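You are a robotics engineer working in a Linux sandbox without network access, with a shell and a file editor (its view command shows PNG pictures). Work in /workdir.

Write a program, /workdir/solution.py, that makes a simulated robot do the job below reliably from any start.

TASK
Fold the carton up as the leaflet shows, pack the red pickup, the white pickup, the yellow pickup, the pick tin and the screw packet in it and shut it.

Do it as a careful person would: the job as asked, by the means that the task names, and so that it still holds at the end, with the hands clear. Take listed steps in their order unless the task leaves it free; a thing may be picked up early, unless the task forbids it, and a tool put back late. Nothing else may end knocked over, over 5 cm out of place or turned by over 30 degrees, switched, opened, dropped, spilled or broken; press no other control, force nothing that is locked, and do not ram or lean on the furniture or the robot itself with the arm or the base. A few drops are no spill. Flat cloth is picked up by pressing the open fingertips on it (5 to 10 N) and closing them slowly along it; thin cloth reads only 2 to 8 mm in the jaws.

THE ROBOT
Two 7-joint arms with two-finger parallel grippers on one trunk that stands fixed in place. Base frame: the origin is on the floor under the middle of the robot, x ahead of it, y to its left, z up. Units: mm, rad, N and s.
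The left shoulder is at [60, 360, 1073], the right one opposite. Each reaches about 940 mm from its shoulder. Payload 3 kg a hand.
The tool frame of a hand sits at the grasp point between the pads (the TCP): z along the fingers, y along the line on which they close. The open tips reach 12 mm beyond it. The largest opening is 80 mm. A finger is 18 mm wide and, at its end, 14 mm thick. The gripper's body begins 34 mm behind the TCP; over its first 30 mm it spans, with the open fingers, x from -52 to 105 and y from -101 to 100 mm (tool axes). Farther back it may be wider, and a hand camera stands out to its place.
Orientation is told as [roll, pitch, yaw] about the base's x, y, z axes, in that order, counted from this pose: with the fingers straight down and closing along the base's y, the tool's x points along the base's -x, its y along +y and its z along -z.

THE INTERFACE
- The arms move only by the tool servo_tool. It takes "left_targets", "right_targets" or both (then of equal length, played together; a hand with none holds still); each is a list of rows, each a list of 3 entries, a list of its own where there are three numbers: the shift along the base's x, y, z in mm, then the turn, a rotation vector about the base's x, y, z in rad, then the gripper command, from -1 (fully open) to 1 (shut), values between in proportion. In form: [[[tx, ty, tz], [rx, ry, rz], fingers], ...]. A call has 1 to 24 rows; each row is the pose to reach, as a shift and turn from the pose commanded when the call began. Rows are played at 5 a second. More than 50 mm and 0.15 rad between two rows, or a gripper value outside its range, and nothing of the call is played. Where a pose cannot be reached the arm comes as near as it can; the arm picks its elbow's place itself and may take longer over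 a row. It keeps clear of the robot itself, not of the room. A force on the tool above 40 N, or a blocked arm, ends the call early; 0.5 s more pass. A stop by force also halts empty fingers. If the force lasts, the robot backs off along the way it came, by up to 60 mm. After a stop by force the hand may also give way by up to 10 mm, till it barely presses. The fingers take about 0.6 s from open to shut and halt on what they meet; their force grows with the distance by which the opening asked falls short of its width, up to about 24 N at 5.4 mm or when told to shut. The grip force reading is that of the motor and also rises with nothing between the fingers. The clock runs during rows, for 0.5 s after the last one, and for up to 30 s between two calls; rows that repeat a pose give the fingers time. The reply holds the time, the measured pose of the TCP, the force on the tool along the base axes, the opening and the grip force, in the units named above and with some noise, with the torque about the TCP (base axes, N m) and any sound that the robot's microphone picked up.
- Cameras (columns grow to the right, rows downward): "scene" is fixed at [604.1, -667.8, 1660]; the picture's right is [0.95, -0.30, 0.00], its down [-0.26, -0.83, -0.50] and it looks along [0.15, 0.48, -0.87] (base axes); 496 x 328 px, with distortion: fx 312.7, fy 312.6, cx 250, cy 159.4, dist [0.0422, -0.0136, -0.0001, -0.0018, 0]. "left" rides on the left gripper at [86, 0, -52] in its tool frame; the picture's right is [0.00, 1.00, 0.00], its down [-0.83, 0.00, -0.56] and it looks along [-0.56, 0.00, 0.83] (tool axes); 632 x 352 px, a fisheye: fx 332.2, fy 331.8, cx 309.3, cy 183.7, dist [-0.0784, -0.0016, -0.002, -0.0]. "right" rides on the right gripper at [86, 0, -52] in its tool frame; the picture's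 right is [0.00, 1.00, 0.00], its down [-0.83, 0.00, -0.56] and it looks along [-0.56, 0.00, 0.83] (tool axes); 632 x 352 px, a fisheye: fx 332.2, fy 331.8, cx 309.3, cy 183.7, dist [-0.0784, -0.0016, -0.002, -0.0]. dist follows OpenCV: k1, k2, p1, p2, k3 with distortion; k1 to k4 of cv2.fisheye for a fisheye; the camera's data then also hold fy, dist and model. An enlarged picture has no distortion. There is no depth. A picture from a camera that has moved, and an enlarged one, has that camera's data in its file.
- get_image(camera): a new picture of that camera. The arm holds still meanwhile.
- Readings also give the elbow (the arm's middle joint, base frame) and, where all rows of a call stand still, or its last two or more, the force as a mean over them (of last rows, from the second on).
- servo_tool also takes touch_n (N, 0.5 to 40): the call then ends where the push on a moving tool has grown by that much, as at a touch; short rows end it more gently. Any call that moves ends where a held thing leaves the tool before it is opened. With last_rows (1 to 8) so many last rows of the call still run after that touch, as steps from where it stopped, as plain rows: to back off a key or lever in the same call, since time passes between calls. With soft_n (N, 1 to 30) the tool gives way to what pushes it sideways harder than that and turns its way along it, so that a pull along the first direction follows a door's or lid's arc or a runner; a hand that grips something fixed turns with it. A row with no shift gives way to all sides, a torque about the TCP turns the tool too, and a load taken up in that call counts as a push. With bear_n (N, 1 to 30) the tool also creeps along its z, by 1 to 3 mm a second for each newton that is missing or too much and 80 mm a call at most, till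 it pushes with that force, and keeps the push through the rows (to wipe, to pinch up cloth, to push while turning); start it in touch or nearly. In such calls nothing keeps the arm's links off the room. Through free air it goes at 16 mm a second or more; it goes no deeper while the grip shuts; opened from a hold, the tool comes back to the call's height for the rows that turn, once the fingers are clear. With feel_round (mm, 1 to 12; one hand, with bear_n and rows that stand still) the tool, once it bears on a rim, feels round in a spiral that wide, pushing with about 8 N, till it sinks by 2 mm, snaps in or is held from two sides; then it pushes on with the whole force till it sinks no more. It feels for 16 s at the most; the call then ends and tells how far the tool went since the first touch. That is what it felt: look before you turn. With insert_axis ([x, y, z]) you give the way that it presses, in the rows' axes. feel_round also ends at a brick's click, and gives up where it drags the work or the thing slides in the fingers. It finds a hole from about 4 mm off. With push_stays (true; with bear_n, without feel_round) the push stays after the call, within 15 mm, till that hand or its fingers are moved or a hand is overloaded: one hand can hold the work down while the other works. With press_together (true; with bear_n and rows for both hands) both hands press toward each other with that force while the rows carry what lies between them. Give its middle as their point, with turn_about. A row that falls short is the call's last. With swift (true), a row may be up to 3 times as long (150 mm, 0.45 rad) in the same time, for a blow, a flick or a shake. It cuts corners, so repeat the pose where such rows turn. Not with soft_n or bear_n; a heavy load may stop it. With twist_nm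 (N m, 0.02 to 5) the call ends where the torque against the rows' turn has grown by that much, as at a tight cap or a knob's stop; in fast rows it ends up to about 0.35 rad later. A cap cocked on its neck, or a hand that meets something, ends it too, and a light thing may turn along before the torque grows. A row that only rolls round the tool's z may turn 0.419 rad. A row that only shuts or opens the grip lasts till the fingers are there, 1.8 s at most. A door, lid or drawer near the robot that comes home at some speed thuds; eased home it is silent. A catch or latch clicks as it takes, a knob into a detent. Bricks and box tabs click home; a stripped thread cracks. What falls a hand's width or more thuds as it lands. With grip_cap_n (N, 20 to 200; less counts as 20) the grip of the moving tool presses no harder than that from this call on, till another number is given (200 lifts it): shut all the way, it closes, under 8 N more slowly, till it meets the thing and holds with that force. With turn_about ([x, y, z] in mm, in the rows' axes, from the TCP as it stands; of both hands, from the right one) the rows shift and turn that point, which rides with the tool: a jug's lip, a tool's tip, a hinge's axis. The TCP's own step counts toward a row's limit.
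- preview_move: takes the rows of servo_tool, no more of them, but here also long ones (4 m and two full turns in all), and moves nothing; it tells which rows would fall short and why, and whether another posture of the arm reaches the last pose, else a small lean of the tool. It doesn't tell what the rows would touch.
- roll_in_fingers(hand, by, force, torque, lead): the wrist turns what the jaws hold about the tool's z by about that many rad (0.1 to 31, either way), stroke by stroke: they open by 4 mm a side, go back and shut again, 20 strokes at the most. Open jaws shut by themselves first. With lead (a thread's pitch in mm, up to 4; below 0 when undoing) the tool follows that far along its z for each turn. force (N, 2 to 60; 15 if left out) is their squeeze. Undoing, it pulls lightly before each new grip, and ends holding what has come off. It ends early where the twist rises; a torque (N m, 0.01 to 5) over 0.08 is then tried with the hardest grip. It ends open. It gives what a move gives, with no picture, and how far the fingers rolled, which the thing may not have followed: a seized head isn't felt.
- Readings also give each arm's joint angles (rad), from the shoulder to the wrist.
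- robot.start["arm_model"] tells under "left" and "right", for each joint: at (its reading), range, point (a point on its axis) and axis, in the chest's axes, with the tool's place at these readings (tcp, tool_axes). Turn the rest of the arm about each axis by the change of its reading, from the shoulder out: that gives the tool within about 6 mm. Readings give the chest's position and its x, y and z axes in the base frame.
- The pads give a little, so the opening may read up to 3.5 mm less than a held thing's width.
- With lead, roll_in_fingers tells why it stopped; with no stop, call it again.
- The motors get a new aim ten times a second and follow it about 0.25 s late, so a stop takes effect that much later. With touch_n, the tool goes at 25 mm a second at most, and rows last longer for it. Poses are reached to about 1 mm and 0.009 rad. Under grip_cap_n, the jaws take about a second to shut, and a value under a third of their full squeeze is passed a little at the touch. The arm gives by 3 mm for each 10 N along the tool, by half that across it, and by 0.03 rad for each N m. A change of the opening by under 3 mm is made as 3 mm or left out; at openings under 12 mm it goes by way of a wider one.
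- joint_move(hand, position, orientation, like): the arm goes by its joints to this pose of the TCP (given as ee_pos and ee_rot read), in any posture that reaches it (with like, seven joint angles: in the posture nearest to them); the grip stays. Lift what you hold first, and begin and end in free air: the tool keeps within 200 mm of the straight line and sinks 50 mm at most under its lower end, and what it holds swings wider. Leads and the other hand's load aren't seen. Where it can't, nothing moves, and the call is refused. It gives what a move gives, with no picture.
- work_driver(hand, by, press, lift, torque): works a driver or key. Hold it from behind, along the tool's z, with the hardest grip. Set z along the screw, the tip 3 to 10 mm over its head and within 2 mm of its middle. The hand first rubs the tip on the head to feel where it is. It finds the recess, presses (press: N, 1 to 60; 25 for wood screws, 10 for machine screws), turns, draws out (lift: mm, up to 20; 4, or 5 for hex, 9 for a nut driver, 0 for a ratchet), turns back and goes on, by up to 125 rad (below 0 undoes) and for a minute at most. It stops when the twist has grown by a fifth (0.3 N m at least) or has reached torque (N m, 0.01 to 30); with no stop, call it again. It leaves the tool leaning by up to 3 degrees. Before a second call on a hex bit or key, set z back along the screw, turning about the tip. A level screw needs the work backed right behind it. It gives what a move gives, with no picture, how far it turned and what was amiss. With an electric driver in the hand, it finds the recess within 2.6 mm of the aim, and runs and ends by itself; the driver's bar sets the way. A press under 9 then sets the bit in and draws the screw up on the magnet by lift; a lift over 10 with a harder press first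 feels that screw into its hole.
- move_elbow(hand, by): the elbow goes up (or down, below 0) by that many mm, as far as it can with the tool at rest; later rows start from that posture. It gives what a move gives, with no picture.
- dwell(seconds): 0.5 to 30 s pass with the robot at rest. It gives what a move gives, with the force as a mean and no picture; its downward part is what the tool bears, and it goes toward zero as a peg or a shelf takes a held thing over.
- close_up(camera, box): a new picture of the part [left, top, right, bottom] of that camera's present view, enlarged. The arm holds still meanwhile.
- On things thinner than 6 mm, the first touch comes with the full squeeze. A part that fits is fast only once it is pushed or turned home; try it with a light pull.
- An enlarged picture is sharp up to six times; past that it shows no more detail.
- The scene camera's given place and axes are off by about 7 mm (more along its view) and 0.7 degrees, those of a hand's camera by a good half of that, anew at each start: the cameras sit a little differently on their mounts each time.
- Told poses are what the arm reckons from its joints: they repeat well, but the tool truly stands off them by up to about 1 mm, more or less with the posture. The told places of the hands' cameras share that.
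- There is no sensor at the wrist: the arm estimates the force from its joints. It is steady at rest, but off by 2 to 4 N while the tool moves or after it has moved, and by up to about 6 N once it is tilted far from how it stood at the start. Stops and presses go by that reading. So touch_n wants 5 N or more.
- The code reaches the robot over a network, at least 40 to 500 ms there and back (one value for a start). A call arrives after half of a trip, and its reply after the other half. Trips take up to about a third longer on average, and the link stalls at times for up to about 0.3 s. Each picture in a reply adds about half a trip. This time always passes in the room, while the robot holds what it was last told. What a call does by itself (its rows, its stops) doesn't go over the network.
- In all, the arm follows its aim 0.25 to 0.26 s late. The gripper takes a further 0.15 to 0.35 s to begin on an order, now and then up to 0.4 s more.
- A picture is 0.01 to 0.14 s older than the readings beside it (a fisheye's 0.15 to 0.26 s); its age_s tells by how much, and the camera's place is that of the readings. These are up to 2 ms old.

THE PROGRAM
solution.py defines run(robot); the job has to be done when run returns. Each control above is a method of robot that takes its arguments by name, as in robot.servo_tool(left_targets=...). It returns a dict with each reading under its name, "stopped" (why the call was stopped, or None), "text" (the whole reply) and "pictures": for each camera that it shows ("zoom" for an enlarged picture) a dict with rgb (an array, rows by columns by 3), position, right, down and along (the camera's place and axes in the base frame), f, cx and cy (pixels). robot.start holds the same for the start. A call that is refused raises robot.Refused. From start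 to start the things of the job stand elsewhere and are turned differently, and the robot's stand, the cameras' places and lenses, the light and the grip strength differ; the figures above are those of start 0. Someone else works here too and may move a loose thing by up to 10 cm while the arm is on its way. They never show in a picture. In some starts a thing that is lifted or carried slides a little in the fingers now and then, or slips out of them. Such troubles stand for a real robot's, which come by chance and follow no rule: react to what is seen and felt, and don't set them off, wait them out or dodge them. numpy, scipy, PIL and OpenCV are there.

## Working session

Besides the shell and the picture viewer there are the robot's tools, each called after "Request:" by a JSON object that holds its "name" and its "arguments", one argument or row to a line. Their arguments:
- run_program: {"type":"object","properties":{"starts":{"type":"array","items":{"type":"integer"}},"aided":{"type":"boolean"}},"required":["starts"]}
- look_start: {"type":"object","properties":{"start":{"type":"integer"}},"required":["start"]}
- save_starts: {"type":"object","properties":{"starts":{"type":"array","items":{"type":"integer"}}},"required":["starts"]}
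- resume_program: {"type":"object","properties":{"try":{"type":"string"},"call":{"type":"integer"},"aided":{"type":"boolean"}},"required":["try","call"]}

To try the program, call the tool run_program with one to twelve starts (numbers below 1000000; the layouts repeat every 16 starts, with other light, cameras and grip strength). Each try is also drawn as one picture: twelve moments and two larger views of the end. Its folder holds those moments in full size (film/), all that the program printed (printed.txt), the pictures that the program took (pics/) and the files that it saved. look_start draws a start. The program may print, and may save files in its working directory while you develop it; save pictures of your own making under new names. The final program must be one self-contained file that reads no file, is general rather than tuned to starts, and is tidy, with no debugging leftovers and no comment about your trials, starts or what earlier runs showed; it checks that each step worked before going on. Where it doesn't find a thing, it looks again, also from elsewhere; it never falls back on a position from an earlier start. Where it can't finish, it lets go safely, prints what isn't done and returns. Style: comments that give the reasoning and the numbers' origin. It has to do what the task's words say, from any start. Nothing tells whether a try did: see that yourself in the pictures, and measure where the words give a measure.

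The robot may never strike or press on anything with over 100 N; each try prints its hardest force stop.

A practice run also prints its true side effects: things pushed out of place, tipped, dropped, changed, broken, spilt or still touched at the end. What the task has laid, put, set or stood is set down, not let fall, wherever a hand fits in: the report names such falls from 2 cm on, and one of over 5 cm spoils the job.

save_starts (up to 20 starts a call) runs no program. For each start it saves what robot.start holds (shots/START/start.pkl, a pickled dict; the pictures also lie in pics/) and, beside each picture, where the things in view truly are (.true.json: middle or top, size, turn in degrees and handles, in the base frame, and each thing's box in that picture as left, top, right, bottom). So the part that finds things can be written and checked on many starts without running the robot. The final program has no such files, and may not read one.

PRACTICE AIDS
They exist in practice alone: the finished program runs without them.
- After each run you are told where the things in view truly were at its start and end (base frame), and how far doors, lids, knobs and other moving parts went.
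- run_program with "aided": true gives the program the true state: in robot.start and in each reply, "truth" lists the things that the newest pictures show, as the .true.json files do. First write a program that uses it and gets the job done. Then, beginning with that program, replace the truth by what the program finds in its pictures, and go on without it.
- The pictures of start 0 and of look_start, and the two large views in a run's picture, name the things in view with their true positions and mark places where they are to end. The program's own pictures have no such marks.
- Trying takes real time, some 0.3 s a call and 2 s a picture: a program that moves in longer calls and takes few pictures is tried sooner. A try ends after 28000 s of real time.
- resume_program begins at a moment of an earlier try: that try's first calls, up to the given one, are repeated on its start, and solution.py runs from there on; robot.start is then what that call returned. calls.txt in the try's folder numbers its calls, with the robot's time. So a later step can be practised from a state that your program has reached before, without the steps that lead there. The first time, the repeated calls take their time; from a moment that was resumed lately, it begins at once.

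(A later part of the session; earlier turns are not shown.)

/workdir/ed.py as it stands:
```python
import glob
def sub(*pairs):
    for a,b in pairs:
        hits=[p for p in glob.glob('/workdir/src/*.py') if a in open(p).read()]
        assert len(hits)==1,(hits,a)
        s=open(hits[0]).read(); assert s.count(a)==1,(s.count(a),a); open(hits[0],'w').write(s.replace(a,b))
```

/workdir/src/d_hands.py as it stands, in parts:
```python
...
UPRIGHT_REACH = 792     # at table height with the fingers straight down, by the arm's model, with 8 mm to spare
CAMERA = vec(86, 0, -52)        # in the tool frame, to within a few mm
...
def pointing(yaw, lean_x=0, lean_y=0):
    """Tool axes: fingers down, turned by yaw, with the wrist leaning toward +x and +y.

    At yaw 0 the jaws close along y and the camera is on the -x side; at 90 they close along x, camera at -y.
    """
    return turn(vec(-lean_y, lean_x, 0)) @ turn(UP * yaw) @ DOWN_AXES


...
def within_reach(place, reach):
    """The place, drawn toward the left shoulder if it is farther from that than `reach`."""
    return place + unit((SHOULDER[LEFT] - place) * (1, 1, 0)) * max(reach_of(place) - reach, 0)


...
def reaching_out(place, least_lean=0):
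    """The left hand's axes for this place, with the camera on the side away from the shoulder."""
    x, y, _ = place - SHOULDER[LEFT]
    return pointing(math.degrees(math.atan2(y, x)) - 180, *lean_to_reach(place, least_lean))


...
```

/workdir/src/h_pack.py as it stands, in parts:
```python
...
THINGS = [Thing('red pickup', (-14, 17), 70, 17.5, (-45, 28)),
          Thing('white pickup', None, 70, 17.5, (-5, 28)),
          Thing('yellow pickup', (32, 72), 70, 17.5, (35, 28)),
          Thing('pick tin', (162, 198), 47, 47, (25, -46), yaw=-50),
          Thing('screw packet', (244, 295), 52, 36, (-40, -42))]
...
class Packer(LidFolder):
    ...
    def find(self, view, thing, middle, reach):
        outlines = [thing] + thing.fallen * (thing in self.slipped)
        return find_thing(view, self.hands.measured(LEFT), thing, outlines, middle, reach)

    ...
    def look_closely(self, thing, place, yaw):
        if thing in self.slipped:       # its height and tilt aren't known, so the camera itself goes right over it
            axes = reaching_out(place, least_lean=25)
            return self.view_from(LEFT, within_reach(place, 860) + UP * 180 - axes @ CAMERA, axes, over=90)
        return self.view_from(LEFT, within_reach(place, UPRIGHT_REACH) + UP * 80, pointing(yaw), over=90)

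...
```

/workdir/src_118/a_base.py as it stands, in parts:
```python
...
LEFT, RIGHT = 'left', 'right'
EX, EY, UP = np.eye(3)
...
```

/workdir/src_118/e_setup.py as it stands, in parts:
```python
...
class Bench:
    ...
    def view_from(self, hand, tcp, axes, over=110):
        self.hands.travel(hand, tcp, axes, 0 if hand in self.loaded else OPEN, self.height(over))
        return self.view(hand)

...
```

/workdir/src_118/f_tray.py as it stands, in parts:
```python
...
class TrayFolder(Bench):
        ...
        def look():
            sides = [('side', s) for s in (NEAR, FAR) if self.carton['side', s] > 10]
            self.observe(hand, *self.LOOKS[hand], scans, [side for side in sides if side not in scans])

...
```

View /workdir/v/a.png

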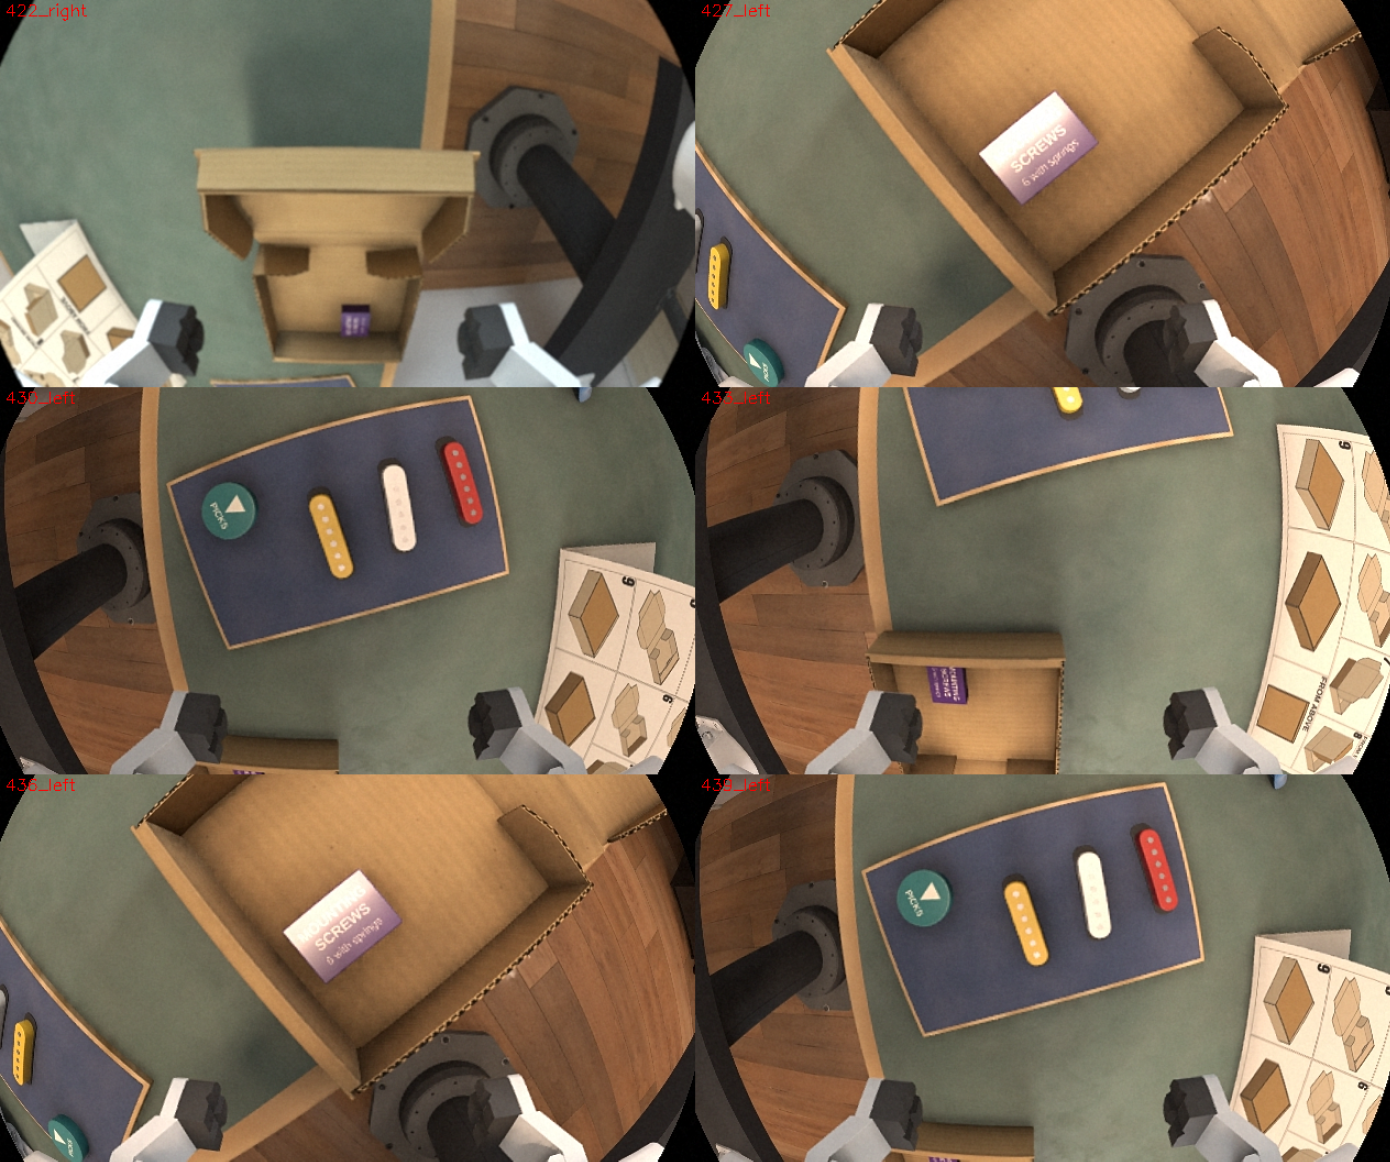

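```bash
cd /workdir && python3 - <<'EOF'
from ed import sub
sub(
("""        if thing in self.slipped:       # its height and tilt aren't known, so the camera itself goes right over it
            axes = reaching_out(place, least_lean=25)
            return self.view_from(LEFT, within_reach(place, 860) + UP * 180 - axes @ CAMERA, axes, over=90)
        return self.view_from(LEFT, within_reach(place, UPRIGHT_REACH) + UP * 80, pointing(yaw), over=90)
""", """        view = self.view_from(LEFT, within_reach(place, UPRIGHT_REACH) + UP * 80, pointing(yaw), over=90)
        found = self.find(view, thing, place, 90)
        if thing not in self.slipped:
            return found
        # It may lean on something, which misleads that slanting look. From right above, glare may hide it instead.
        place, reach = (found[0], 25) if found else (place, 90)
        axes = reaching_out(place, least_lean=25)
        view = self.view_from(LEFT, within_reach(place, 860) + UP * 180 - axes @ CAMERA, axes, over=90)
        return self.find(view, thing, place, reach) or found
"""),
("""            found = self.find(self.look_closely(thing, place, yaw), thing, place, 90)
""", """            found = self.look_closely(thing, place, yaw)
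"""),
("""        others = [(other, self.find(view, other, place, 110)) for other in THINGS if other is not thing]
""", """        others = [(other, self.find(view, other, place, 110) or self.seen_at.get(other))
                  for other in THINGS if other is not thing]
"""),
("self.rng.random() > 0.6", "self.rng.random() > 0.35"),
("t = self.rng.uniform(0.55, 1.05)", "t = self.rng.uniform(0.4, 0.95)"),
)
EOF
./mk Try "survey lay_blank calibrate_left fold_sides fold_ears stand_sides fold_front fold_back start_wings fold_wings fold_flap pack2 shut end"
```

```text
(no output)
```

Request:
{"name": "run_program", "arguments": {
  "starts": [94,95,96,97,98,99,101,102,103,104,108,113],
  "aided": true
}}

```text
start 94: the program ran to its end; ended at 1288 s after 653 calls; force stops 0; side effects: none; picture: runs/122_start94/film.png
truly, at the start (base frame, mm): carton middle [752.0, -220.0, 741.0], turned -179.0 degrees; red pickup middle [594.0, 105.0, 758.0], turned 90.0 degrees; carton inside top [752.0, -222.0, 743.0], turned -179.0 degrees; white pickup middle [653.0, 109.0, 758.0], turned 81.0 degrees; yellow pickup middle [711.0, 113.0, 758.0], turned 88.0 degrees; pick tin middle [782.0, 62.0, 757.0], turned 96.0 degrees; screw packet middle [787.0, 142.0, 757.0], turned 80.0 degrees; carton right side middle [641.0, -223.0, 741.0], turned to 0.0 degrees (shut 90.0, open 0.0); carton right back ear middle [644.0, -333.0, 741.0], turned to 0.0 degrees (shut 90.0, open 0.0); carton right front ear middle [638.0, -110.0, 741.0], turned to -0.0 degrees (shut 90.0, open 0.0); carton back wall middle [755.0, -331.0, 741.0], turned to -0.0 degrees (shut 90.0, open 0.0); carton right lid wing middle [657.0, -443.0, 741.0], turned to 0.0 degrees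 (shut 90.0, open 0.0); carton front wall middle [749.0, -109.0, 741.0], turned to -0.0 degrees (shut 90.0, open 0.0); grey t-shirt middle [715.0, 356.0, 781.0], its own corners (two of the hem, then the upper outer ends) [[579.0, 400.0, 742.0], [715.0, 374.0, 741.0], [629.0, 279.0, 743.0], [645.0, 434.0, 741.0]], the middle of its top edge [854.0, 347.0, 749.0], 13% lying open; carton wall top middle [749.0, -81.0, 741.0], turned to -0.0 degrees (shut 90.0, open 0.0); packing board middle [700.0, 108.0, 744.0], turned 86.0 degrees
truly, at the end (base frame, mm): carton middle [628.0, -125.0, 741.0], turned 180.0 degrees; red pickup middle [583.0, -100.0, 752.0], turned 89.0 degrees; carton inside top [628.0, -127.0, 743.0], turned 180.0 degrees; white pickup middle [624.0, -99.0, 752.0], turned 89.0 degrees; yellow pickup middle [670.0, -104.0, 752.0], turned 87.0 degrees; pick tin middle [652.0, -175.0, 751.0], turned 136.0 degrees; screw packet middle [587.0, -171.0, 751.0], turned 90.0 degrees; packing board middle [700.0, 108.0, 744.0], turned 86.0 degrees; grey t-shirt middle [715.0, 356.0, 781.0], its own corners (two of the hem, then the upper outer ends) [[579.0, 400.0, 742.0], [715.0, 374.0, 741.0], [629.0, 279.0, 743.0], [645.0, 434.0, 741.0]], the middle of its top edge [854.0, 347.0, 749.0], 13% lying open; carton wall top middle [629.0, -42.0, 791.0], turned to 89.6 degrees (shut 90.0, open 0.0); carton right front ear middle [571.0, -42.0, 766.0], turned to 89.6 degrees (shut 90.0, open 0.0); carton front wall middle [629.0, -39.0, 766.0], turned to 89.4 degrees (shut 90.0, open 0.0); carton inner wall middle [629.0, -46.0, 766.0], turned to 89.5 degrees (shut 90.0, open 0.0); carton right side middle [541.0, -125.0, 766.0], turned to 89.4 degrees (shut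 90.0, open 0.0); carton right lid wing middle [548.0, -129.0, 770.0], turned to 97.4 degrees (shut 90.0, open 0.0); carton lid middle [628.0, -133.0, 789.0], turned to 93.4 degrees (shut 90.0, open 0.0)
truly, parts that move: carton right side turns from 90 (shut) to 0 (open) degrees: 0 at the start, 0 to 141.4 on the way, 89.4 at the end; carton right back ear turns from 90 (shut) to 0 (open) degrees: 0 at the start, -9.3 to 164.1 on the way, 89.5 at the end; carton right front ear turns from 90 (shut) to 0 (open) degrees: -0 at the start, -9.1 to 127.4 on the way, 89.6 at the end; carton back wall turns from 90 (shut) to 0 (open) degrees: -0 at the start, -0.9 to 90.7 on the way, 87.5 at the end; carton right lid wing turns from 90 (shut) to 0 (open) degrees: 0 at the start, 0 to 171 on the way, 97.4 at the end; carton front wall turns from 90 (shut) to 0 (open) degrees: -0 at the start, -0.9 to 93.6 on the way, 89.4 at the end; carton wall top turns from 90 (shut) to 0 (open) degrees: -0 at the start, -0.5 to 98.3 on the way, 89.6 at the end; carton left side turns from 90 (shut) to 0 (open) degrees: 0 at the start, -0.1 to 143.9 on the way, 91 at the end
91 -93 r760 q0.60 in 42 40 err 1.4 -0.1 0 z752 tilt0
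  thing543 yellow pickup 671 -91 -93 r760 q0.60 in 42 40 err 1.4 -0.1 0 z752 tilt0
   felt 18.6 e[0 -0 0] F[-0 -0 1] w0 d 1 4 0
   dragged [ -0. -14.   0.] e[1 1 3] F[1 3 6] w0 d 1 4 0
  see551 r q0.70 629 -133 -0.1 err -1.4 -5.6 -0.1 BA35/35
  thing558 yellow pickup 671 -104 -93 r767 q0.60 in 42 27 err 0.3 1.2 0 z752 tilt0
  see561 r q0.80 629 -129 -0.0 err -0.8 -1.8 -0.0 BA34/35
  thing564 screw packet 788 142 -102 r760 q0.76 in 157 273 err 0.6 -0.2 -2 z757 tilt0
   felt 7.4 e[-0 -0 0] F[-0 -1 -1] w52 d 1 4 0
  see571 r q0.75 629 -128 0.0 err -1.0 -1.4 0.0 BA34/35
   felt 5.1 e[-0 -0 0] F[0 1 1] w35 d 1 4 0
  see579 r q0.50 627 -129 -0.7 err -1.4 -2.4 0.3 BA34/35
  thing583 screw packet 587 -171 -90 r748 q0.81 in -42 -41 err 1.4 2.1 0 z751 tilt0
  see586 r q0.54 626 -132 -0.7 err -1.9 -4.7 0.3 BA35/35
  thing592 red pickup 582 -101 -90 r697 q0.86 in -47 29 err -0.7 -0.3 1 z752 tilt0
  see595 r q0.69 626 -130 -0.7 err -1.6 -2.8 0.3 BA34/35
  thing601 white pickup 624 -102 -90 r729 q0.90 in -6 29 err -0.2 -0.6 1 z752 tilt0
  see604 r q0.75 626 -130 -0.7 err -1.6 -2.8 0.3 BA34/35
  thing607 pick tin 652 -175 -90 r798 q0.82 in 23 -45 err 0.4 1.7 0 z751 tilt0
  see610 r q0.57 626 -132 -0.8 err -1.6 -5.0 0.2 BA35/35
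  thing616 yellow pickup 670 -104 -93 r766 q0.60 in 40 27 err 0.8 2.2 0 z752 tilt0
  see619 r q0.80 626 -131 -0.7 err -1.9 -4.2 0.3 BA35/35
  thing622 screw packet 587 -171 -90 r748 q0.83 in -42 -41 err 1.4 2.1 0 z751 tilt0
  see625 r q0.52 626 -133 -0.7 err -2.4 -6.1 0.3 BA35/35
== shut call 625 t1208
   steady e[-0 -1 5] F[-3 1 9] w80 BA35 LI-1 FL56 Wn98 Wf97 d 2 0 -1
   raised e[0 0 1] F[2 0 -1] w76 BA91 LI18 FL56 Wn98 Wf97 d 2 -1 -1
   47 e[0 0 -0] F[2 0 1] w76 BA91 LI42 FL56 Wn98 Wf97 d 2 -1 -1
   22 e[1 -0 1] F[2 4 0] w76 BA91 LI65 FL56 Wn98 Wf97 d 2 2 -1
   bent e[0 -0 0] F[1 2 0] w80 BA91 LI64 FL120 Wn98 Wf97 d 2 2 -1
   in e[1 -0 2] F[4 -0 3] w76 BA89 LI80 FL118 Wn98 Wf97 d 2 2 0
   left off e[0 1 0] F[2 3 -0] w76 BA87 LI84 FL92 Wn98 Wf97 d 2 2 0
   home e[1 1 1] F[2 2 2] w76 BA88 LI93 FL92 Wn97 Wf97 d 2 2 0
   off e[1 0 0] F[3 2 -1] w76 BA88 LI93 FL86 Wn97 Wf97 d 2 2 0
== end call 653 t1288
------------------------------------------------------------------------------------------------------------------------------------------------------------------------------------------------------------------------------------------------------------------------------------------------------------

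start 95: the program ran to its end; ended at 1384 s after 565 calls; force stops 0; side effects: px red was dropped, not set down; red pickup was let fall 7 cm into its place; picture: runs/122_start95/film.png
truly, at the start (base frame, mm): carton middle [699.0, -319.0, 741.0], turned 163.0 degrees; red pickup middle [829.0, 23.0, 758.0], turned -86.0 degrees; carton inside top [699.0, -321.0, 743.0], turned 163.0 degrees; white pickup middle [771.0, 15.0, 758.0], turned -95.0 degrees; yellow pickup middle [713.0, 7.0, 758.0], turned -88.0 degrees; pick tin middle [640.0, 54.0, 757.0], turned -80.0 degrees; screw packet middle [639.0, -26.0, 757.0], turned -96.0 degrees; carton right side middle [593.0, -287.0, 741.0], turned to 0.0 degrees (shut 90.0, open 0.0); carton right back ear middle [561.0, -393.0, 741.0], turned to 0.0 degrees (shut 90.0, open 0.0); carton right front ear middle [626.0, -179.0, 741.0], turned to -0.0 degrees (shut 90.0, open 0.0); carton back wall middle [667.0, -426.0, 741.0], turned to -0.0 degrees (shut 90.0, open 0.0); carton front wall middle [732.0, -213.0, 741.0], turned to -0.0 degrees (shut 90.0, open 0.0); carton right lid wing middle [538.0, -500.0, 741.0], turned to 0.0 degrees (shut 90.0, open 0.0); carton wall top middle [740.0, -186.0, 741.0], turned to -0.0 degrees (shut 90.0, open 0.0); grey t-shirt middle [715.0, 306.0, 781.0], its own corners (two of the hem, then the upper outer ends) [[579.0, 350.0, 742.0], [715.0, 324.0, 741.0], [629.0, 229.0, 743.0], [645.0, 385.0, 741.0]], the middle of its top edge [854.0, 297.0, 749.0], 13% lying open; carton inner wall middle [748.0, -160.0, 741.0], turned to 0.0 degrees (shut 90.0, open 0.0)
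truly, at the end (base frame, mm): carton middle [625.0, -173.0, 741.0], turned 180.0 degrees; red pickup middle [583.0, -143.0, 752.0], turned -90.0 degrees; carton inside top [625.0, -175.0, 743.0], turned 180.0 degrees; white pickup middle [623.0, -142.0, 752.0], turned -90.0 degrees; yellow pickup middle [664.0, -143.0, 752.0], turned -91.0 degrees; pick tin middle [652.0, -217.0, 751.0], turned -41.0 degrees; screw packet middle [585.0, -213.0, 751.0], turned -90.0 degrees; grey t-shirt middle [715.0, 306.0, 781.0], its own corners (two of the hem, then the upper outer ends) [[579.0, 350.0, 742.0], [715.0, 324.0, 741.0], [629.0, 229.0, 743.0], [645.0, 385.0, 741.0]], the middle of its top edge [854.0, 297.0, 749.0], 13% lying open; carton wall top middle [625.0, -89.0, 791.0], turned to 89.1 degrees (shut 90.0, open 0.0); packing board middle [724.0, 13.0, 744.0], turned -90.0 degrees; carton front wall middle [625.0, -86.0, 766.0], turned to 89.4 degrees (shut 90.0, open 0.0); carton right back ear middle [566.0, -256.0, 766.0], turned to 90.2 degrees (shut 90.0, open 0.0); carton inner wall middle [625.0, -93.0, 766.0], turned to 90.1 degrees (shut 90.0, open 0.0); carton back wall middle [624.0, -261.0, 766.0], turned to 87.6 degrees (shut 90.0, open 0.0); carton left back ear middle [683.0, -256.0, 766.0], turned to 90.3 degrees (shut 90.0, open 0.0)
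truly, parts that move: carton right side turns from 90 (shut) to 0 (open) degrees: 0 at the start, 0 to 140.8 on the way, 90.4 at the end; carton right back ear turns from 90 (shut) to 0 (open) degrees: 0 at the start, -8.3 to 163.9 on the way, 90.2 at the end; carton right front ear turns from 90 (shut) to 0 (open) degrees: -0 at the start, -8.2 to 128.7 on the way, 89.6 at the end; carton back wall turns from 90 (shut) to 0 (open) degrees: -0 at the start, -0.7 to 90.7 on the way, 87.6 at the end; carton front wall turns from 90 (shut) to 0 (open) degrees: -0 at the start, -0.3 to 94.4 on the way, 89.4 at the end; carton right lid wing turns from 90 (shut) to 0 (open) degrees: 0 at the start, -0.5 to 169.8 on the way, 97.7 at the end; carton wall top turns from 90 (shut) to 0 (open) degrees: -0 at the start, -0.5 to 98.7 on the way, 89.1 at the end; carton inner wall turns from 90 (shut) to 0 (open) degrees: 0 at the start, 0 to 107.8 on the way, 90.1 at the end
.6 err 1.0 0.0 0.4 BA34/35
  thing453 red pickup 774 45 -87 r780 q0.90 in 143 222 err 0.8 -1.6 0 z758 tilt0
   felt 7.6 e[1 0 0] F[-0 2 -0] w34 d -4 -1 -0
  see462 r q0.70 625 -175 -0.5 err 0.7 0.8 0.5 BA34/35
  DROP red pickup 0.95
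Trouble with packing the red pickup: test drop.
  see469 r q0.70 625 -177 -0.6 err 0.7 -1.3 0.4 BA35/35
  thing476 red pickup 582 -143 -90 r724 q0.88 in -47 32 err -1.4 -0.7 1 z752 tilt0
  thing476 red pickup 582 -143 -90 r724 q0.88 in -47 32 err -1.4 -0.7 1 z752 tilt0
   felt 2.4 e[0 0 0] F[-0 1 0] w28 d -4 -1 -0
  see486 r q0.50 625 -176 -0.6 err 0.8 -0.2 0.4 BA34/35
   felt 7.3 e[0 -0 0] F[-0 1 0] w17 d -4 -1 -0
  see494 r q0.69 625 -177 -0.6 err 0.9 -1.2 0.4 BA35/35
  thing501 red pickup 582 -147 -90 r728 q0.88 in -46 27 err -0.7 -2.3 1 z752 tilt0
  see504 r q0.72 625 -177 -0.6 err 1.0 -0.6 0.4 BA35/35
  thing507 screw packet 584 -213 -90 r777 q0.84 in -43 -39 err 0.5 1.6 1 z751 tilt0
  see510 r q0.60 624 -177 -0.5 err 0.5 -1.2 0.5 BA35/35
  thing513 yellow pickup 663 -144 -90 r786 q0.84 in 35 31 err 0.3 0.8 1 z752 tilt0
  see516 r q0.76 625 -178 -0.6 err 1.0 -2.4 0.4 BA35/35
  thing519 pick tin 651 -218 -90 r827 q0.92 in 23 -43 err -0.1 0.9 0 z751 tilt0
  see522 r q0.65 624 -178 -0.4 err -0.1 -2.1 0.6 BA35/35
  thing525 white pickup 623 -144 -90 r756 q0.83 in -5 31 err 0.3 0.2 1 z752 tilt0
  see528 r q0.75 624 -178 -0.5 err 0.3 -2.1 0.5 BA35/35
  thing534 red pickup 581 -147 -90 r727 q0.90 in -47 27 err -1.7 -1.8 1 z752 tilt0
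  see537 r q0.69 625 -177 -0.7 err 1.0 -0.5 0.3 BA35/35
== shut call 537 t1291
   steady e[-0 0 5] F[-4 2 10] w80 BA35 LI-1 FL56 Wn98 Wf98 d 2 -3 -1
   raised e[-1 -0 -0] F[4 -2 1] w76 BA91 LI20 FL56 Wn98 Wf98 d 3 -3 -1
   47 e[-0 -1 0] F[3 -4 3] w76 BA91 LI42 FL56 Wn98 Wf98 d 3 -3 -1
   22 e[-0 -0 1] F[2 -2 4] w76 BA91 LI66 FL56 Wn98 Wf98 d 3 -0 -0
   bent e[-0 1 -0] F[-1 6 -0] w80 BA88 LI69 FL112 Wn98 Wf98 d 3 -0 -0
   in e[0 -1 1] F[1 -5 6] w76 BA88 LI82 FL107 Wn98 Wf98 d 3 -0 -0
   left off e[-0 1 1] F[2 -3 5] w76 BA88 LI82 FL93 Wn98 Wf98 d 3 -0 -0
   home e[-0 1 -0] F[1 0 4] w76 BA88 LI94 FL93 Wn98 Wf98 d 3 -0 -0
   off e[-0 1 -0] F[1 -0 0] w76 BA88 LI94 FL86 Wn98 Wf98 d 3 -0 -0
== end call 565 t1384
------------------------------------------------------------------------------------------------------------------------------------------------------------------------------------------------------------------------------------------------------------------------------------------------------------

start 96: the program ran to its end; ended at 1480 s after 623 calls; force stops 0; side effects: none; picture: runs/122_start96/film.png
truly, at the start (base frame, mm): carton middle [710.0, -218.0, 741.0], turned -169.0 degrees; red pickup middle [886.0, 119.0, 758.0], turned -84.0 degrees; carton inside top [711.0, -220.0, 743.0], turned -169.0 degrees; white pickup middle [829.0, 109.0, 758.0], turned -93.0 degrees; yellow pickup middle [771.0, 100.0, 758.0], turned -86.0 degrees; pick tin middle [696.0, 144.0, 757.0], turned -78.0 degrees; screw packet middle [698.0, 64.0, 757.0], turned -94.0 degrees; carton right side middle [601.0, -239.0, 741.0], turned to 0.0 degrees (shut 90.0, open 0.0); carton right back ear middle [622.0, -348.0, 741.0], turned to 0.0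 degrees (shut 90.0, open 0.0); grey t-shirt middle [715.0, 356.0, 781.0], its own corners (two of the hem, then the upper outer ends) [[579.0, 400.0, 742.0], [715.0, 374.0, 741.0], [629.0, 279.0, 743.0], [645.0, 434.0, 741.0]], the middle of its top edge [854.0, 347.0, 749.0], 13% lying open; carton right front ear middle [580.0, -128.0, 741.0], turned to -0.0 degrees (shut 90.0, open 0.0); carton back wall middle [731.0, -328.0, 741.0], turned to -0.0 degrees (shut 90.0, open 0.0); carton front wall middle [690.0, -109.0, 741.0], turned to -0.0 degrees (shut 90.0, open 0.0); carton right lid wing middle [652.0, -454.0, 741.0], turned to 0.0 degrees (shut 90.0, open 0.0); carton wall top middle [685.0, -82.0, 741.0], turned to -0.0 degrees (shut 90.0, open 0.0); carton inner wall middle [680.0, -55.0, 741.0], turned to -0.0 degrees (shut 90.0, open 0.0)
truly, at the end (base frame, mm): carton middle [627.0, -130.0, 741.0], turned -179.0 degrees; red pickup middle [585.0, -100.0, 752.0], turned -90.0 degrees; carton inside top [627.0, -131.0, 743.0], turned -179.0 degrees; white pickup middle [625.0, -97.0, 752.0], turned -90.0 degrees; yellow pickup middle [665.0, -99.0, 752.0], turned -89.0 degrees; pick tin middle [655.0, -174.0, 751.0], turned -39.0 degrees; screw packet middle [590.0, -170.0, 751.0], turned -89.0 degrees; grey t-shirt middle [715.0, 356.0, 781.0], its own corners (two of the hem, then the upper outer ends) [[579.0, 400.0, 742.0], [715.0, 374.0, 741.0], [629.0, 279.0, 743.0], [645.0, 434.0, 741.0]], the middle of its top edge [854.0, 347.0, 749.0], 13% lying open; carton wall top middle [626.0, -46.0, 791.0], turned to 88.7 degrees (shut 90.0, open 0.0); carton front wall middle [626.0, -43.0, 766.0], turned to 89.4 degrees (shut 90.0, open 0.0);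 carton inner wall middle [626.0, -50.0, 767.0], turned to 90.5 degrees (shut 90.0, open 0.0); packing board middle [782.0, 106.0, 744.0], turned -88.0 degrees; carton right side middle [540.0, -131.0, 766.0], turned to 90.2 degrees (shut 90.0, open 0.0); carton right lid wing middle [547.0, -135.0, 769.0], turned to 97.4 degrees (shut 90.0, open 0.0); carton lid middle [627.0, -137.0, 788.0], turned to 94.2 degrees (shut 90.0, open 0.0); carton right back ear middle [569.0, -214.0, 766.0], turned to 89.5 degrees (shut 90.0, open 0.0)
truly, parts that move: carton right side turns from 90 (shut) to 0 (open) degrees: 0 at the start, 0 to 140.8 on the way, 90.2 at the end; carton right back ear turns from 90 (shut) to 0 (open) degrees: 0 at the start, -8.2 to 163.2 on the way, 89.5 at the end; carton right front ear turns from 90 (shut) to 0 (open) degrees: -0 at the start, -8.1 to 128.8 on the way, 89.6 at the end; carton back wall turns from 90 (shut) to 0 (open) degrees: -0 at the start, -0.6 to 90.7 on the way, 87.6 at the end; carton front wall turns from 90 (shut) to 0 (open) degrees: -0 at the start, -0.8 to 94 on the way, 89.4 at the end; carton right lid wing turns from 90 (shut) to 0 (open) degrees: 0 at the start, -0.7 to 170.2 on the way, 97.4 at the end; carton wall top turns from 90 (shut) to 0 (open) degrees: -0 at the start, -0.5 to 98.7 on the way, 88.7 at the end; carton inner wall turns from 90 (shut) to 0 (open) degrees: -0 at the start, -0 to 105.7 on the way, 90.5 at the end
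 see513 r q0.74 624 -133 0.5 err -2.3 -2.0 0.5 BA35/35
  thing517 white pickup 624 -98 -90 r726 q0.82 in -5 32 err 0.2 0.5 0 z752 tilt0
  see520 r q0.77 624 -133 0.5 err -2.2 -1.8 0.5 BA35/35
  thing523 red pickup 886 117 -84 r861 q0.87 in 257 248 err -0.2 -1.6 0 z758 tilt0
   felt 24.9 e[1 -0 0] F[0 1 2] w0 d -3 -1 0
   dragged [-77.  23.   0.] e[0 0 3] F[1 0 6] w0 d -3 -1 0
  see531 r q0.76 624 -132 0.5 err -2.0 -1.0 0.5 BA34/35
  thing535 red pickup 810 140 -84 r781 q0.89 in 181 270 err -0.1 -0.9 0 z758 tilt0
   felt 7.5 e[0 -0 0] F[1 1 1] w34 d -3 -1 0
  see544 r q0.79 624 -132 0.4 err -1.7 -1.2 0.4 BA34/35
   felt 6.0 e[0 -1 0] F[1 1 1] w18 d -3 -1 0
  see552 r q0.75 624 -133 0.5 err -1.9 -1.6 0.5 BA35/35
  thing556 red pickup 584 -98 -90 r696 q0.87 in -45 32 err -0.8 3.5 0 z752 tilt0
  see559 r q0.79 624 -132 0.5 err -1.9 -1.4 0.5 BA34/35
  thing565 screw packet 589 -169 -90 r748 q0.60 in -40 -39 err 0.1 1.0 0 z751 tilt0
  see568 r q0.80 624 -132 0.5 err -1.8 -0.9 0.5 BA34/35
  thing574 yellow pickup 664 -99 -90 r759 q0.60 in 35 31 err -0.8 1.9 0 z752 tilt0
  see577 r q0.80 624 -132 0.5 err -1.9 -1.3 0.5 BA34/35
  thing580 pick tin 654 -175 -90 r799 q0.80 in 25 -45 err 1.1 0.4 0 z751 tilt0
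  see583 r q0.58 625 -133 0.2 err -1.0 -1.7 0.2 BA35/35
  thing586 white pickup 624 -98 -90 r726 q0.82 in -5 32 err 0.2 0.5 0 z752 tilt0
  see589 r q0.80 624 -133 0.5 err -2.0 -2.0 0.5 BA35/35
  thing592 red pickup 584 -99 -90 r697 q0.85 in -45 31 err -0.8 2.0 0 z752 tilt0
  see595 r q0.78 624 -133 0.5 err -2.0 -1.9 0.5 BA35/35
== shut call 595 t1391
   steady e[0 -0 5] F[-2 3 10] w80 BA35 LI-1 FL56 Wn98 Wf98 d 1 -1 -1
   raised e[0 -0 -1] F[-2 -3 2] w76 BA91 LI19 FL56 Wn98 Wf98 d 1 -1 -1
   47 e[0 -0 -0] F[-0 -2 4] w76 BA91 LI41 FL56 Wn98 Wf98 d 1 -1 -1
   22 e[0 -0 -0] F[0 -2 3] w76 BA91 LI65 FL56 Wn98 Wf98 d 1 1 -1
   bent e[-0 1 1] F[2 4 0] w80 BA90 LI66 FL118 Wn98 Wf98 d 1 1 -1
   in e[0 -1 1] F[0 -3 4] w76 BA88 LI83 FL109 Wn98 Wf98 d 2 0 0
   left off e[-0 -0 -0] F[-2 -1 2] w76 BA87 LI84 FL92 Wn98 Wf98 d 1 0 0
   home e[0 0 -0] F[-1 -1 0] w76 BA88 LI94 FL92 Wn97 Wf98 d 2 0 0
   off e[-0 -0 -1] F[-2 -1 -0] w76 BA88 LI94 FL86 Wn97 Wf98 d 2 0 0
== end call 623 t1480
------------------------------------------------------------------------------------------------------------------------------------------------------------------------------------------------------------------------------------------------------------------------------------------------------------

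start 97: the program ran to its end; ended at 1155 s after 561 calls; force stops 0; side effects: none; picture: runs/122_start97/film.png
truly, at the start (base frame, mm): carton middle [738.0, -274.0, 741.0], turned 164.0 degrees; red pickup middle [874.0, 105.0, 758.0], turned -84.0 degrees; carton inside top [738.0, -276.0, 743.0], turned 164.0 degrees; white pickup middle [816.0, 95.0, 758.0], turned -93.0 degrees; yellow pickup middle [759.0, 86.0, 758.0], turned -86.0 degrees; pick tin middle [683.0, 130.0, 757.0], turned -78.0 degrees; screw packet middle [686.0, 50.0, 757.0], turned -94.0 degrees; grey t-shirt middle [765.0, 306.0, 781.0], its own corners (two of the hem, then the upper outer ends) [[629.0, 350.0, 742.0], [765.0, 324.0, 741.0], [679.0, 229.0, 743.0], [695.0, 384.0, 741.0]], the middle of its top edge [904.0, 297.0, 749.0], 13% lying open; carton right side middle [631.0, -244.0, 741.0], turned to 0.0 degrees (shut 90.0, open 0.0); carton right back ear middle [601.0, -350.0, 741.0], turned to 0.0 degrees (shut 90.0, open 0.0); carton right front ear middle [663.0, -136.0, 741.0], turned to -0.0 degrees (shut 90.0, open 0.0); packing board middle [769.0, 92.0, 744.0], turned -88.0 degrees; carton right lid wing middle [580.0, -458.0, 741.0], turned to 0.0 degrees (shut 90.0, open 0.0); carton back wall middle [708.0, -381.0, 741.0], turned to -0.0 degrees (shut 90.0, open 0.0); carton front wall middle [769.0, -167.0, 741.0], turned to -0.0 degrees (shut 90.0, open 0.0); carton wall top middle [777.0, -141.0, 741.0], turned to -0.0 degrees (shut 90.0, open 0.0)
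truly, at the end (base frame, mm): carton middle [682.0, -127.0, 741.0], turned -179.0 degrees; red pickup middle [641.0, -101.0, 752.0], turned -90.0 degrees; carton inside top [682.0, -129.0, 743.0], turned -179.0 degrees; white pickup middle [682.0, -97.0, 752.0], turned -90.0 degrees; yellow pickup middle [721.0, -100.0, 752.0], turned -89.0 degrees; pick tin middle [712.0, -174.0, 751.0], turned -38.0 degrees; screw packet middle [643.0, -174.0, 751.0], turned -92.0 degrees; grey t-shirt middle [765.0, 306.0, 781.0], its own corners (two of the hem, then the upper outer ends) [[629.0, 350.0, 742.0], [765.0, 324.0, 741.0], [679.0, 229.0, 743.0], [695.0, 384.0, 741.0]], the middle of its top edge [904.0, 297.0, 749.0], 13% lying open; carton wall top middle [681.0, -44.0, 791.0], turned to 89.0 degrees (shut 90.0, open 0.0); carton front wall middle [681.0, -40.0, 766.0], turned to 89.4 degrees (shut 90.0, open 0.0); packing board middle [769.0, 92.0, 744.0], turned -88.0 degrees; carton inner wall middle [681.0, -48.0, 766.0], turned to 90.1 degrees (shut 90.0, open 0.0); carton lid flap middle [681.0, -52.0, 769.0], turned to 86.7 degrees (shut 90.0, open 0.0); carton right side middle [596.0, -128.0, 766.0], turned to 90.9 degrees (shut 90.0, open 0.0); carton right lid wing middle [602.0, -132.0, 771.0], turned to 97.4 degrees (shut 90.0, open 0.0); carton lid middle [682.0, -134.0, 790.0], turned to 93.0 degrees (shut 90.0, open 0.0)
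truly, parts that move: carton right side turns from 90 (shut) to 0 (open) degrees: 0 at the start, 0 to 140.1 on the way, 90.9 at the end; carton right back ear turns from 90 (shut) to 0 (open) degrees: 0 at the start, -7 to 162.3 on the way, 89.6 at the end; carton right front ear turns from 90 (shut) to 0 (open) degrees: -0 at the start, -7 to 127.4 on the way, 89.6 at the end; carton right lid wing turns from 90 (shut) to 0 (open) degrees: 0 at the start, -0.6 to 170.5 on the way, 97.4 at the end; carton back wall turns from 90 (shut) to 0 (open) degrees: -0 at the start, -0.3 to 90.7 on the way, 87.5 at the end; carton front wall turns from 90 (shut) to 0 (open) degrees: -0 at the start, -0.1 to 94 on the way, 89.4 at the end; carton wall top turns from 90 (shut) to 0 (open) degrees: -0 at the start, -0.5 to 98.5 on the way, 89 at the end; carton inner wall turns from 90 (shut) to 0 (open) degrees: -0 at the start, -0 to 107.5 on the way, 90.1 at the end
 32 err -0.6 0.4 0 z752 tilt0
  see453 r q0.78 648 -131 0.6 err -1.5 -1.1 0.6 BA34/35
  thing456 red pickup 875 105 -84 r854 q0.86 in 221 236 err 0.9 0.2 0 z758 tilt0
   felt 25.4 e[1 -1 0] F[-0 -1 -1] w0 d -4 0 0
   dragged [-70.  22.   0.] e[1 -1 3] F[1 -4 3] w0 d -4 0 0
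  see464 r q0.73 648 -130 0.6 err -1.2 -0.2 0.6 BA34/35
  thing468 red pickup 804 127 -84 r780 q0.90 in 151 258 err -0.6 0.2 0 z758 tilt0
   felt 8.0 e[-0 -1 0] F[-0 -2 1] w34 d -4 0 0
  see477 r q0.72 648 -129 0.6 err -1.0 0.8 0.6 BA34/35
   felt 6.6 e[0 -1 0] F[0 -3 1] w18 d -4 0 0
  see485 r q0.69 648 -130 0.5 err -0.8 -0.2 0.5 BA34/35
  thing489 red pickup 607 -99 -90 r714 q0.89 in -47 31 err -1.1 3.0 0 z752 tilt0
  see492 r q0.72 648 -130 0.6 err -1.0 -0.4 0.6 BA34/35
  thing495 screw packet 610 -174 -90 r767 q0.93 in -43 -44 err 0.3 1.4 2 z751 tilt0
  see498 r q0.57 647 -133 0.7 err -1.6 -2.9 0.7 BA35/35
  thing501 yellow pickup 688 -99 -90 r778 q0.86 in 35 31 err 0.4 1.8 0 z752 tilt0
  see504 r q0.81 648 -131 0.5 err -0.8 -1.0 0.5 BA34/35
  thing507 pick tin 678 -173 -90 r816 q0.91 in 25 -43 err 0.3 1.8 0 z751 tilt0
  see510 r q0.66 648 -131 0.5 err -0.9 -1.0 0.5 BA34/35
  thing513 white pickup 648 -98 -90 r745 q0.89 in -5 32 err -0.6 0.4 0 z752 tilt0
  see516 r q0.77 648 -131 0.6 err -1.2 -0.9 0.6 BA34/35
  thing519 red pickup 607 -99 -90 r714 q0.88 in -47 31 err -1.1 3.0 0 z752 tilt0
  see522 r q0.76 648 -131 0.5 err -0.9 -0.5 0.5 BA34/35
  see525 l q0.67 646 -129 0.0 err -2.5 0.6 0.0 BA20/35
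  see533 r q0.78 680 -131 0.3 err -0.6 -1.2 0.3 BA34/35
== shut call 533 t1074
   steady e[0 -0 5] F[-6 -0 10] w80 BA35 LI-1 FL56 Wn98 Wf97 d -1 -0 -1
   raised e[0 -0 1] F[0 1 1] w76 BA91 LI19 FL56 Wn98 Wf97 d -1 -0 -1
   47 e[1 -1 1] F[-2 -0 2] w76 BA91 LI41 FL56 Wn98 Wf97 d 0 -0 -1
   22 e[1 0 1] F[-1 -1 2] w76 BA91 LI64 FL56 Wn98 Wf97 d -1 3 -1
   bent e[0 0 -1] F[1 -1 -3] w80 BA91 LI62 FL116 Wn98 Wf97 d 0 3 -1
   in e[1 -2 3] F[-3 -3 4] w76 BA88 LI80 FL115 Wn98 Wf97 d 0 3 0
   left off e[1 -1 1] F[-2 -2 1] w76 BA87 LI82 FL92 Wn98 Wf97 d 0 3 0
   home e[1 0 1] F[-2 -1 1] w76 BA88 LI93 FL92 Wn97 Wf97 d 0 3 0
   off e[0 -0 1] F[1 0 0] w76 BA88 LI93 FL87 Wn97 Wf97 d 0 3 0
== end call 561 t1155
------------------------------------------------------------------------------------------------------------------------------------------------------------------------------------------------------------------------------------------------------------------------------------------------------------

start 98: the program ran to its end; ended at 1266 s after 599 calls; force stops 0; side effects: none; picture: runs/122_start98/film.png
truly, at the start (base frame, mm): carton middle [692.0, -174.0, 741.0], turned -158.0 degrees; red pickup middle [610.0, 201.0, 758.0], turned 90.0 degrees; carton inside top [692.0, -175.0, 743.0], turned -158.0 degrees; white pickup middle [668.0, 205.0, 758.0], turned 81.0 degrees; yellow pickup middle [727.0, 209.0, 758.0], turned 88.0 degrees; pick tin middle [797.0, 158.0, 757.0], turned 96.0 degrees; screw packet middle [803.0, 238.0, 757.0], turned 80.0 degrees; carton right side middle [589.0, -215.0, 741.0], turned to 0.0 degrees (shut 90.0, open 0.0); carton right back ear middle [630.0, -318.0, 741.0], turned to 0.0 degrees (shut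 90.0, open 0.0); carton right front ear middle [546.0, -111.0, 741.0], turned to -0.0 degrees (shut 90.0, open 0.0); packing board middle [715.0, 204.0, 744.0], turned 86.0 degrees; carton back wall middle [733.0, -277.0, 741.0], turned to -0.0 degrees (shut 90.0, open 0.0); carton front wall middle [650.0, -71.0, 741.0], turned to -0.0 degrees (shut 90.0, open 0.0); carton right lid wing middle [681.0, -416.0, 741.0], turned to 0.0 degrees (shut 90.0, open 0.0); carton wall top middle [639.0, -45.0, 741.0], turned to -0.0 degrees (shut 90.0, open 0.0); grey t-shirt middle [715.0, 456.0, 781.0], its own corners (two of the hem, then the upper outer ends) [[579.0, 500.0, 742.0], [715.0, 474.0, 741.0], [629.0, 379.0, 743.0], [645.0, 534.0, 741.0]], the middle of its top edge [854.0, 447.0, 749.0], 13% lying open
truly, at the end (base frame, mm): carton middle [627.0, -130.0, 741.0], turned -179.0 degrees; red pickup middle [583.0, -103.0, 752.0], turned 90.0 degrees; carton inside top [627.0, -132.0, 743.0], turned -179.0 degrees; white pickup middle [623.0, -99.0, 752.0], turned 91.0 degrees; yellow pickup middle [662.0, -100.0, 752.0], turned 90.0 degrees; pick tin middle [654.0, -176.0, 751.0], turned 140.0 degrees; screw packet middle [588.0, -170.0, 751.0], turned 91.0 degrees; packing board middle [715.0, 204.0, 744.0], turned 86.0 degrees; carton wall top middle [625.0, -47.0, 791.0], turned to 90.2 degrees (shut 90.0, open 0.0); carton right front ear middle [568.0, -48.0, 766.0], turned to 89.6 degrees (shut 90.0, open 0.0); carton front wall middle [625.0, -43.0, 766.0], turned to 89.4 degrees (shut 90.0, open 0.0); carton inner wall middle [625.0, -51.0, 766.0], turned to 89.0 degrees (shut 90.0, open 0.0); grey t-shirt middle [715.0, 456.0, 781.0], its own corners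 (two of the hem, then the upper outer ends) [[579.0, 500.0, 742.0], [715.0, 474.0, 741.0], [629.0, 379.0, 743.0], [645.0, 534.0, 741.0]], the middle of its top edge [854.0, 447.0, 749.0], 13% lying open; carton right side middle [540.0, -132.0, 766.0], turned to 89.4 degrees (shut 90.0, open 0.0); carton right lid wing middle [547.0, -136.0, 770.0], turned to 96.8 degrees (shut 90.0, open 0.0); carton lid middle [627.0, -137.0, 789.0], turned to 93.5 degrees (shut 90.0, open 0.0)
truly, parts that move: carton right side turns from 90 (shut) to 0 (open) degrees: 0 at the start, 0 to 140.9 on the way, 89.4 at the end; carton right back ear turns from 90 (shut) to 0 (open) degrees: 0 at the start, -8.5 to 162.1 on the way, 89.5 at the end; carton right front ear turns from 90 (shut) to 0 (open) degrees: -0 at the start, -8.3 to 129.5 on the way, 89.6 at the end; carton back wall turns from 90 (shut) to 0 (open) degrees: -0 at the start, -1.4 to 90.6 on the way, 87.5 at the end; carton front wall turns from 90 (shut) to 0 (open) degrees: -0 at the start, -1.7 to 94.1 on the way, 89.4 at the end; carton right lid wing turns from 90 (shut) to 0 (open) degrees: 0 at the start, -1.1 to 170.3 on the way, 96.8 at the end; carton wall top turns from 90 (shut) to 0 (open) degrees: -0 at the start, -0.6 to 98.6 on the way, 90.2 at the end; carton inner wall turns from 90 (shut) to 0 (open) degrees: -0 at the start, -0 to 109.1 on the way, 89 at the end
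480 screw packet 802 238 -99 r752 q0.79 in 174 367 err -0.7 0.2 1 z757 tilt0
   felt 8.8 e[1 0 0] F[0 -0 2] w52 d -0 -0 -0
  see487 r q0.75 625 -135 1.0 err -3.9 -5.1 1.0 BA35/34
   STOP stopped in row 14 (left hand): the held thing left the tool; the commanded pose is now the measured one
Trouble with packing the screw packet: it slipped out of the fingers.
  see495 r q0.76 625 -134 1.0 err -3.6 -3.8 1.0 BA35/34
  thing508 screw packet 704 111 -96 r690 q0.93 in 75 240 err 0.5 0.0 -2 z755 tilt16
   felt 8.8 e[0 -0 0] F[-1 -0 0] w51 d -0 -0 -0
  see517 r q0.79 625 -133 1.1 err -3.6 -2.9 1.1 BA34/34
   felt 16.1 e[1 -1 0] F[0 0 -1] w35 d -0 -0 -0
  see525 r q0.50 623 -138 0.7 err -3.4 -6.8 0.7 BA35/34
  thing532 screw packet 586 -167 -90 r745 q0.60 in -43 -37 err -0.6 1.7 0 z751 tilt0
  see535 r q0.76 623 -136 0.8 err -3.2 -5.3 0.8 BA35/34
  thing538 red pickup 583 -99 -90 r695 q0.82 in -46 31 err 0.6 3.2 0 z752 tilt0
  see541 r q0.74 623 -136 0.8 err -3.3 -5.1 0.8 BA35/34
  thing547 pick tin 653 -174 -90 r798 q0.60 in 24 -44 err -0.1 1.9 0 z751 tilt0
  see550 r q0.67 623 -137 0.8 err -3.4 -5.5 0.8 BA35/34
  thing553 white pickup 623 -99 -90 r726 q0.80 in -6 31 err 0.6 0.3 0 z752 tilt0
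  see556 r q0.76 623 -136 0.7 err -3.1 -5.2 0.7 BA35/34
  thing559 yellow pickup 661 -99 -90 r756 q0.89 in 32 31 err -0.9 2.5 1 z752 tilt0
  see562 r q0.76 623 -137 0.6 err -2.6 -5.6 0.6 BA35/34
  thing568 screw packet 586 -167 -90 r745 q0.60 in -43 -37 err -0.6 1.7 0 z751 tilt0
  see571 r q0.76 623 -136 0.7 err -3.0 -5.2 0.7 BA35/34
== shut call 571 t1183
   steady e[0 -1 5] F[-3 2 11] w80 BA34 LI-0 FL57 Wn98 Wf97 d 1 -1 -1
   raised e[-0 -0 -1] F[-2 -2 1] w76 BA91 LI19 FL57 Wn98 Wf97 d 1 -1 -1
   47 e[-0 -1 -0] F[-1 -3 2] w76 BA91 LI41 FL57 Wn98 Wf97 d 1 -1 -1
   22 e[0 -0 -0] F[-1 -0 2] w76 BA91 LI65 FL57 Wn97 Wf97 d 2 1 -1
   bent e[-1 1 -0] F[-1 4 2] w80 BA85 LI72 FL112 Wn97 Wf97 d 2 1 0
   in e[0 -1 1] F[-1 -5 6] w76 BA87 LI83 FL104 Wn97 Wf97 d 2 -1 0
   left off e[0 -0 -0] F[-1 -2 6] w76 BA87 LI84 FL92 Wn97 Wf97 d 2 -0 0
   home e[0 -0 0] F[-1 1 3] w76 BA88 LI93 FL92 Wn97 Wf97 d 2 -0 0
   off e[-0 -0 -0] F[-2 -0 1] w76 BA88 LI94 FL86 Wn97 Wf97 d 2 -0 0
== end call 599 t1266
------------------------------------------------------------------------------------------------------------------------------------------------------------------------------------------------------------------------------------------------------------------------------------------------------------

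start 99: the program ran to its end; ended at 1616 s after 720 calls; force stops 0; side effects: px screws was dropped, not set down; screw packet was let fall 5 cm into its place; picture: runs/122_start99/film.png
truly, at the start (base frame, mm): carton middle [742.0, -175.0, 741.0], turned 173.0 degrees; red pickup middle [619.0, 231.0, 758.0], turned 77.0 degrees; carton inside top [742.0, -177.0, 743.0], turned 173.0 degrees; white pickup middle [677.0, 221.0, 758.0], turned 68.0 degrees; yellow pickup middle [734.0, 211.0, 758.0], turned 75.0 degrees; pick tin middle [791.0, 145.0, 757.0], turned 83.0 degrees; screw packet middle [815.0, 221.0, 757.0], turned 67.0 degrees; carton right side middle [632.0, -161.0, 741.0], turned to 0.0 degrees (shut 90.0, open 0.0); carton right front ear middle [646.0, -49.0, 741.0], turned to -0.0 degrees (shut 90.0, open 0.0); carton right back ear middle [618.0, -271.0, 741.0], turned to 0.0 degrees (shut 90.0, open 0.0); carton front wall middle [756.0, -64.0, 741.0], turned to -0.0 degrees (shut 90.0, open 0.0); carton wall top middle [760.0, -37.0, 741.0], turned to -0.0 degrees (shut 90.0, open 0.0); carton back wall middle [728.0, -285.0, 741.0], turned to -0.0 degrees (shut 90.0, open 0.0); carton inner wall middle [763.0, -10.0, 741.0], turned to 0.0 degrees (shut 90.0, open 0.0); carton right lid wing middle [614.0, -381.0, 741.0], turned to 0.0 degrees (shut 90.0, open 0.0); carton left side middle [852.0, -189.0, 741.0], turned to 0.0 degrees (shut 90.0, open 0.0)
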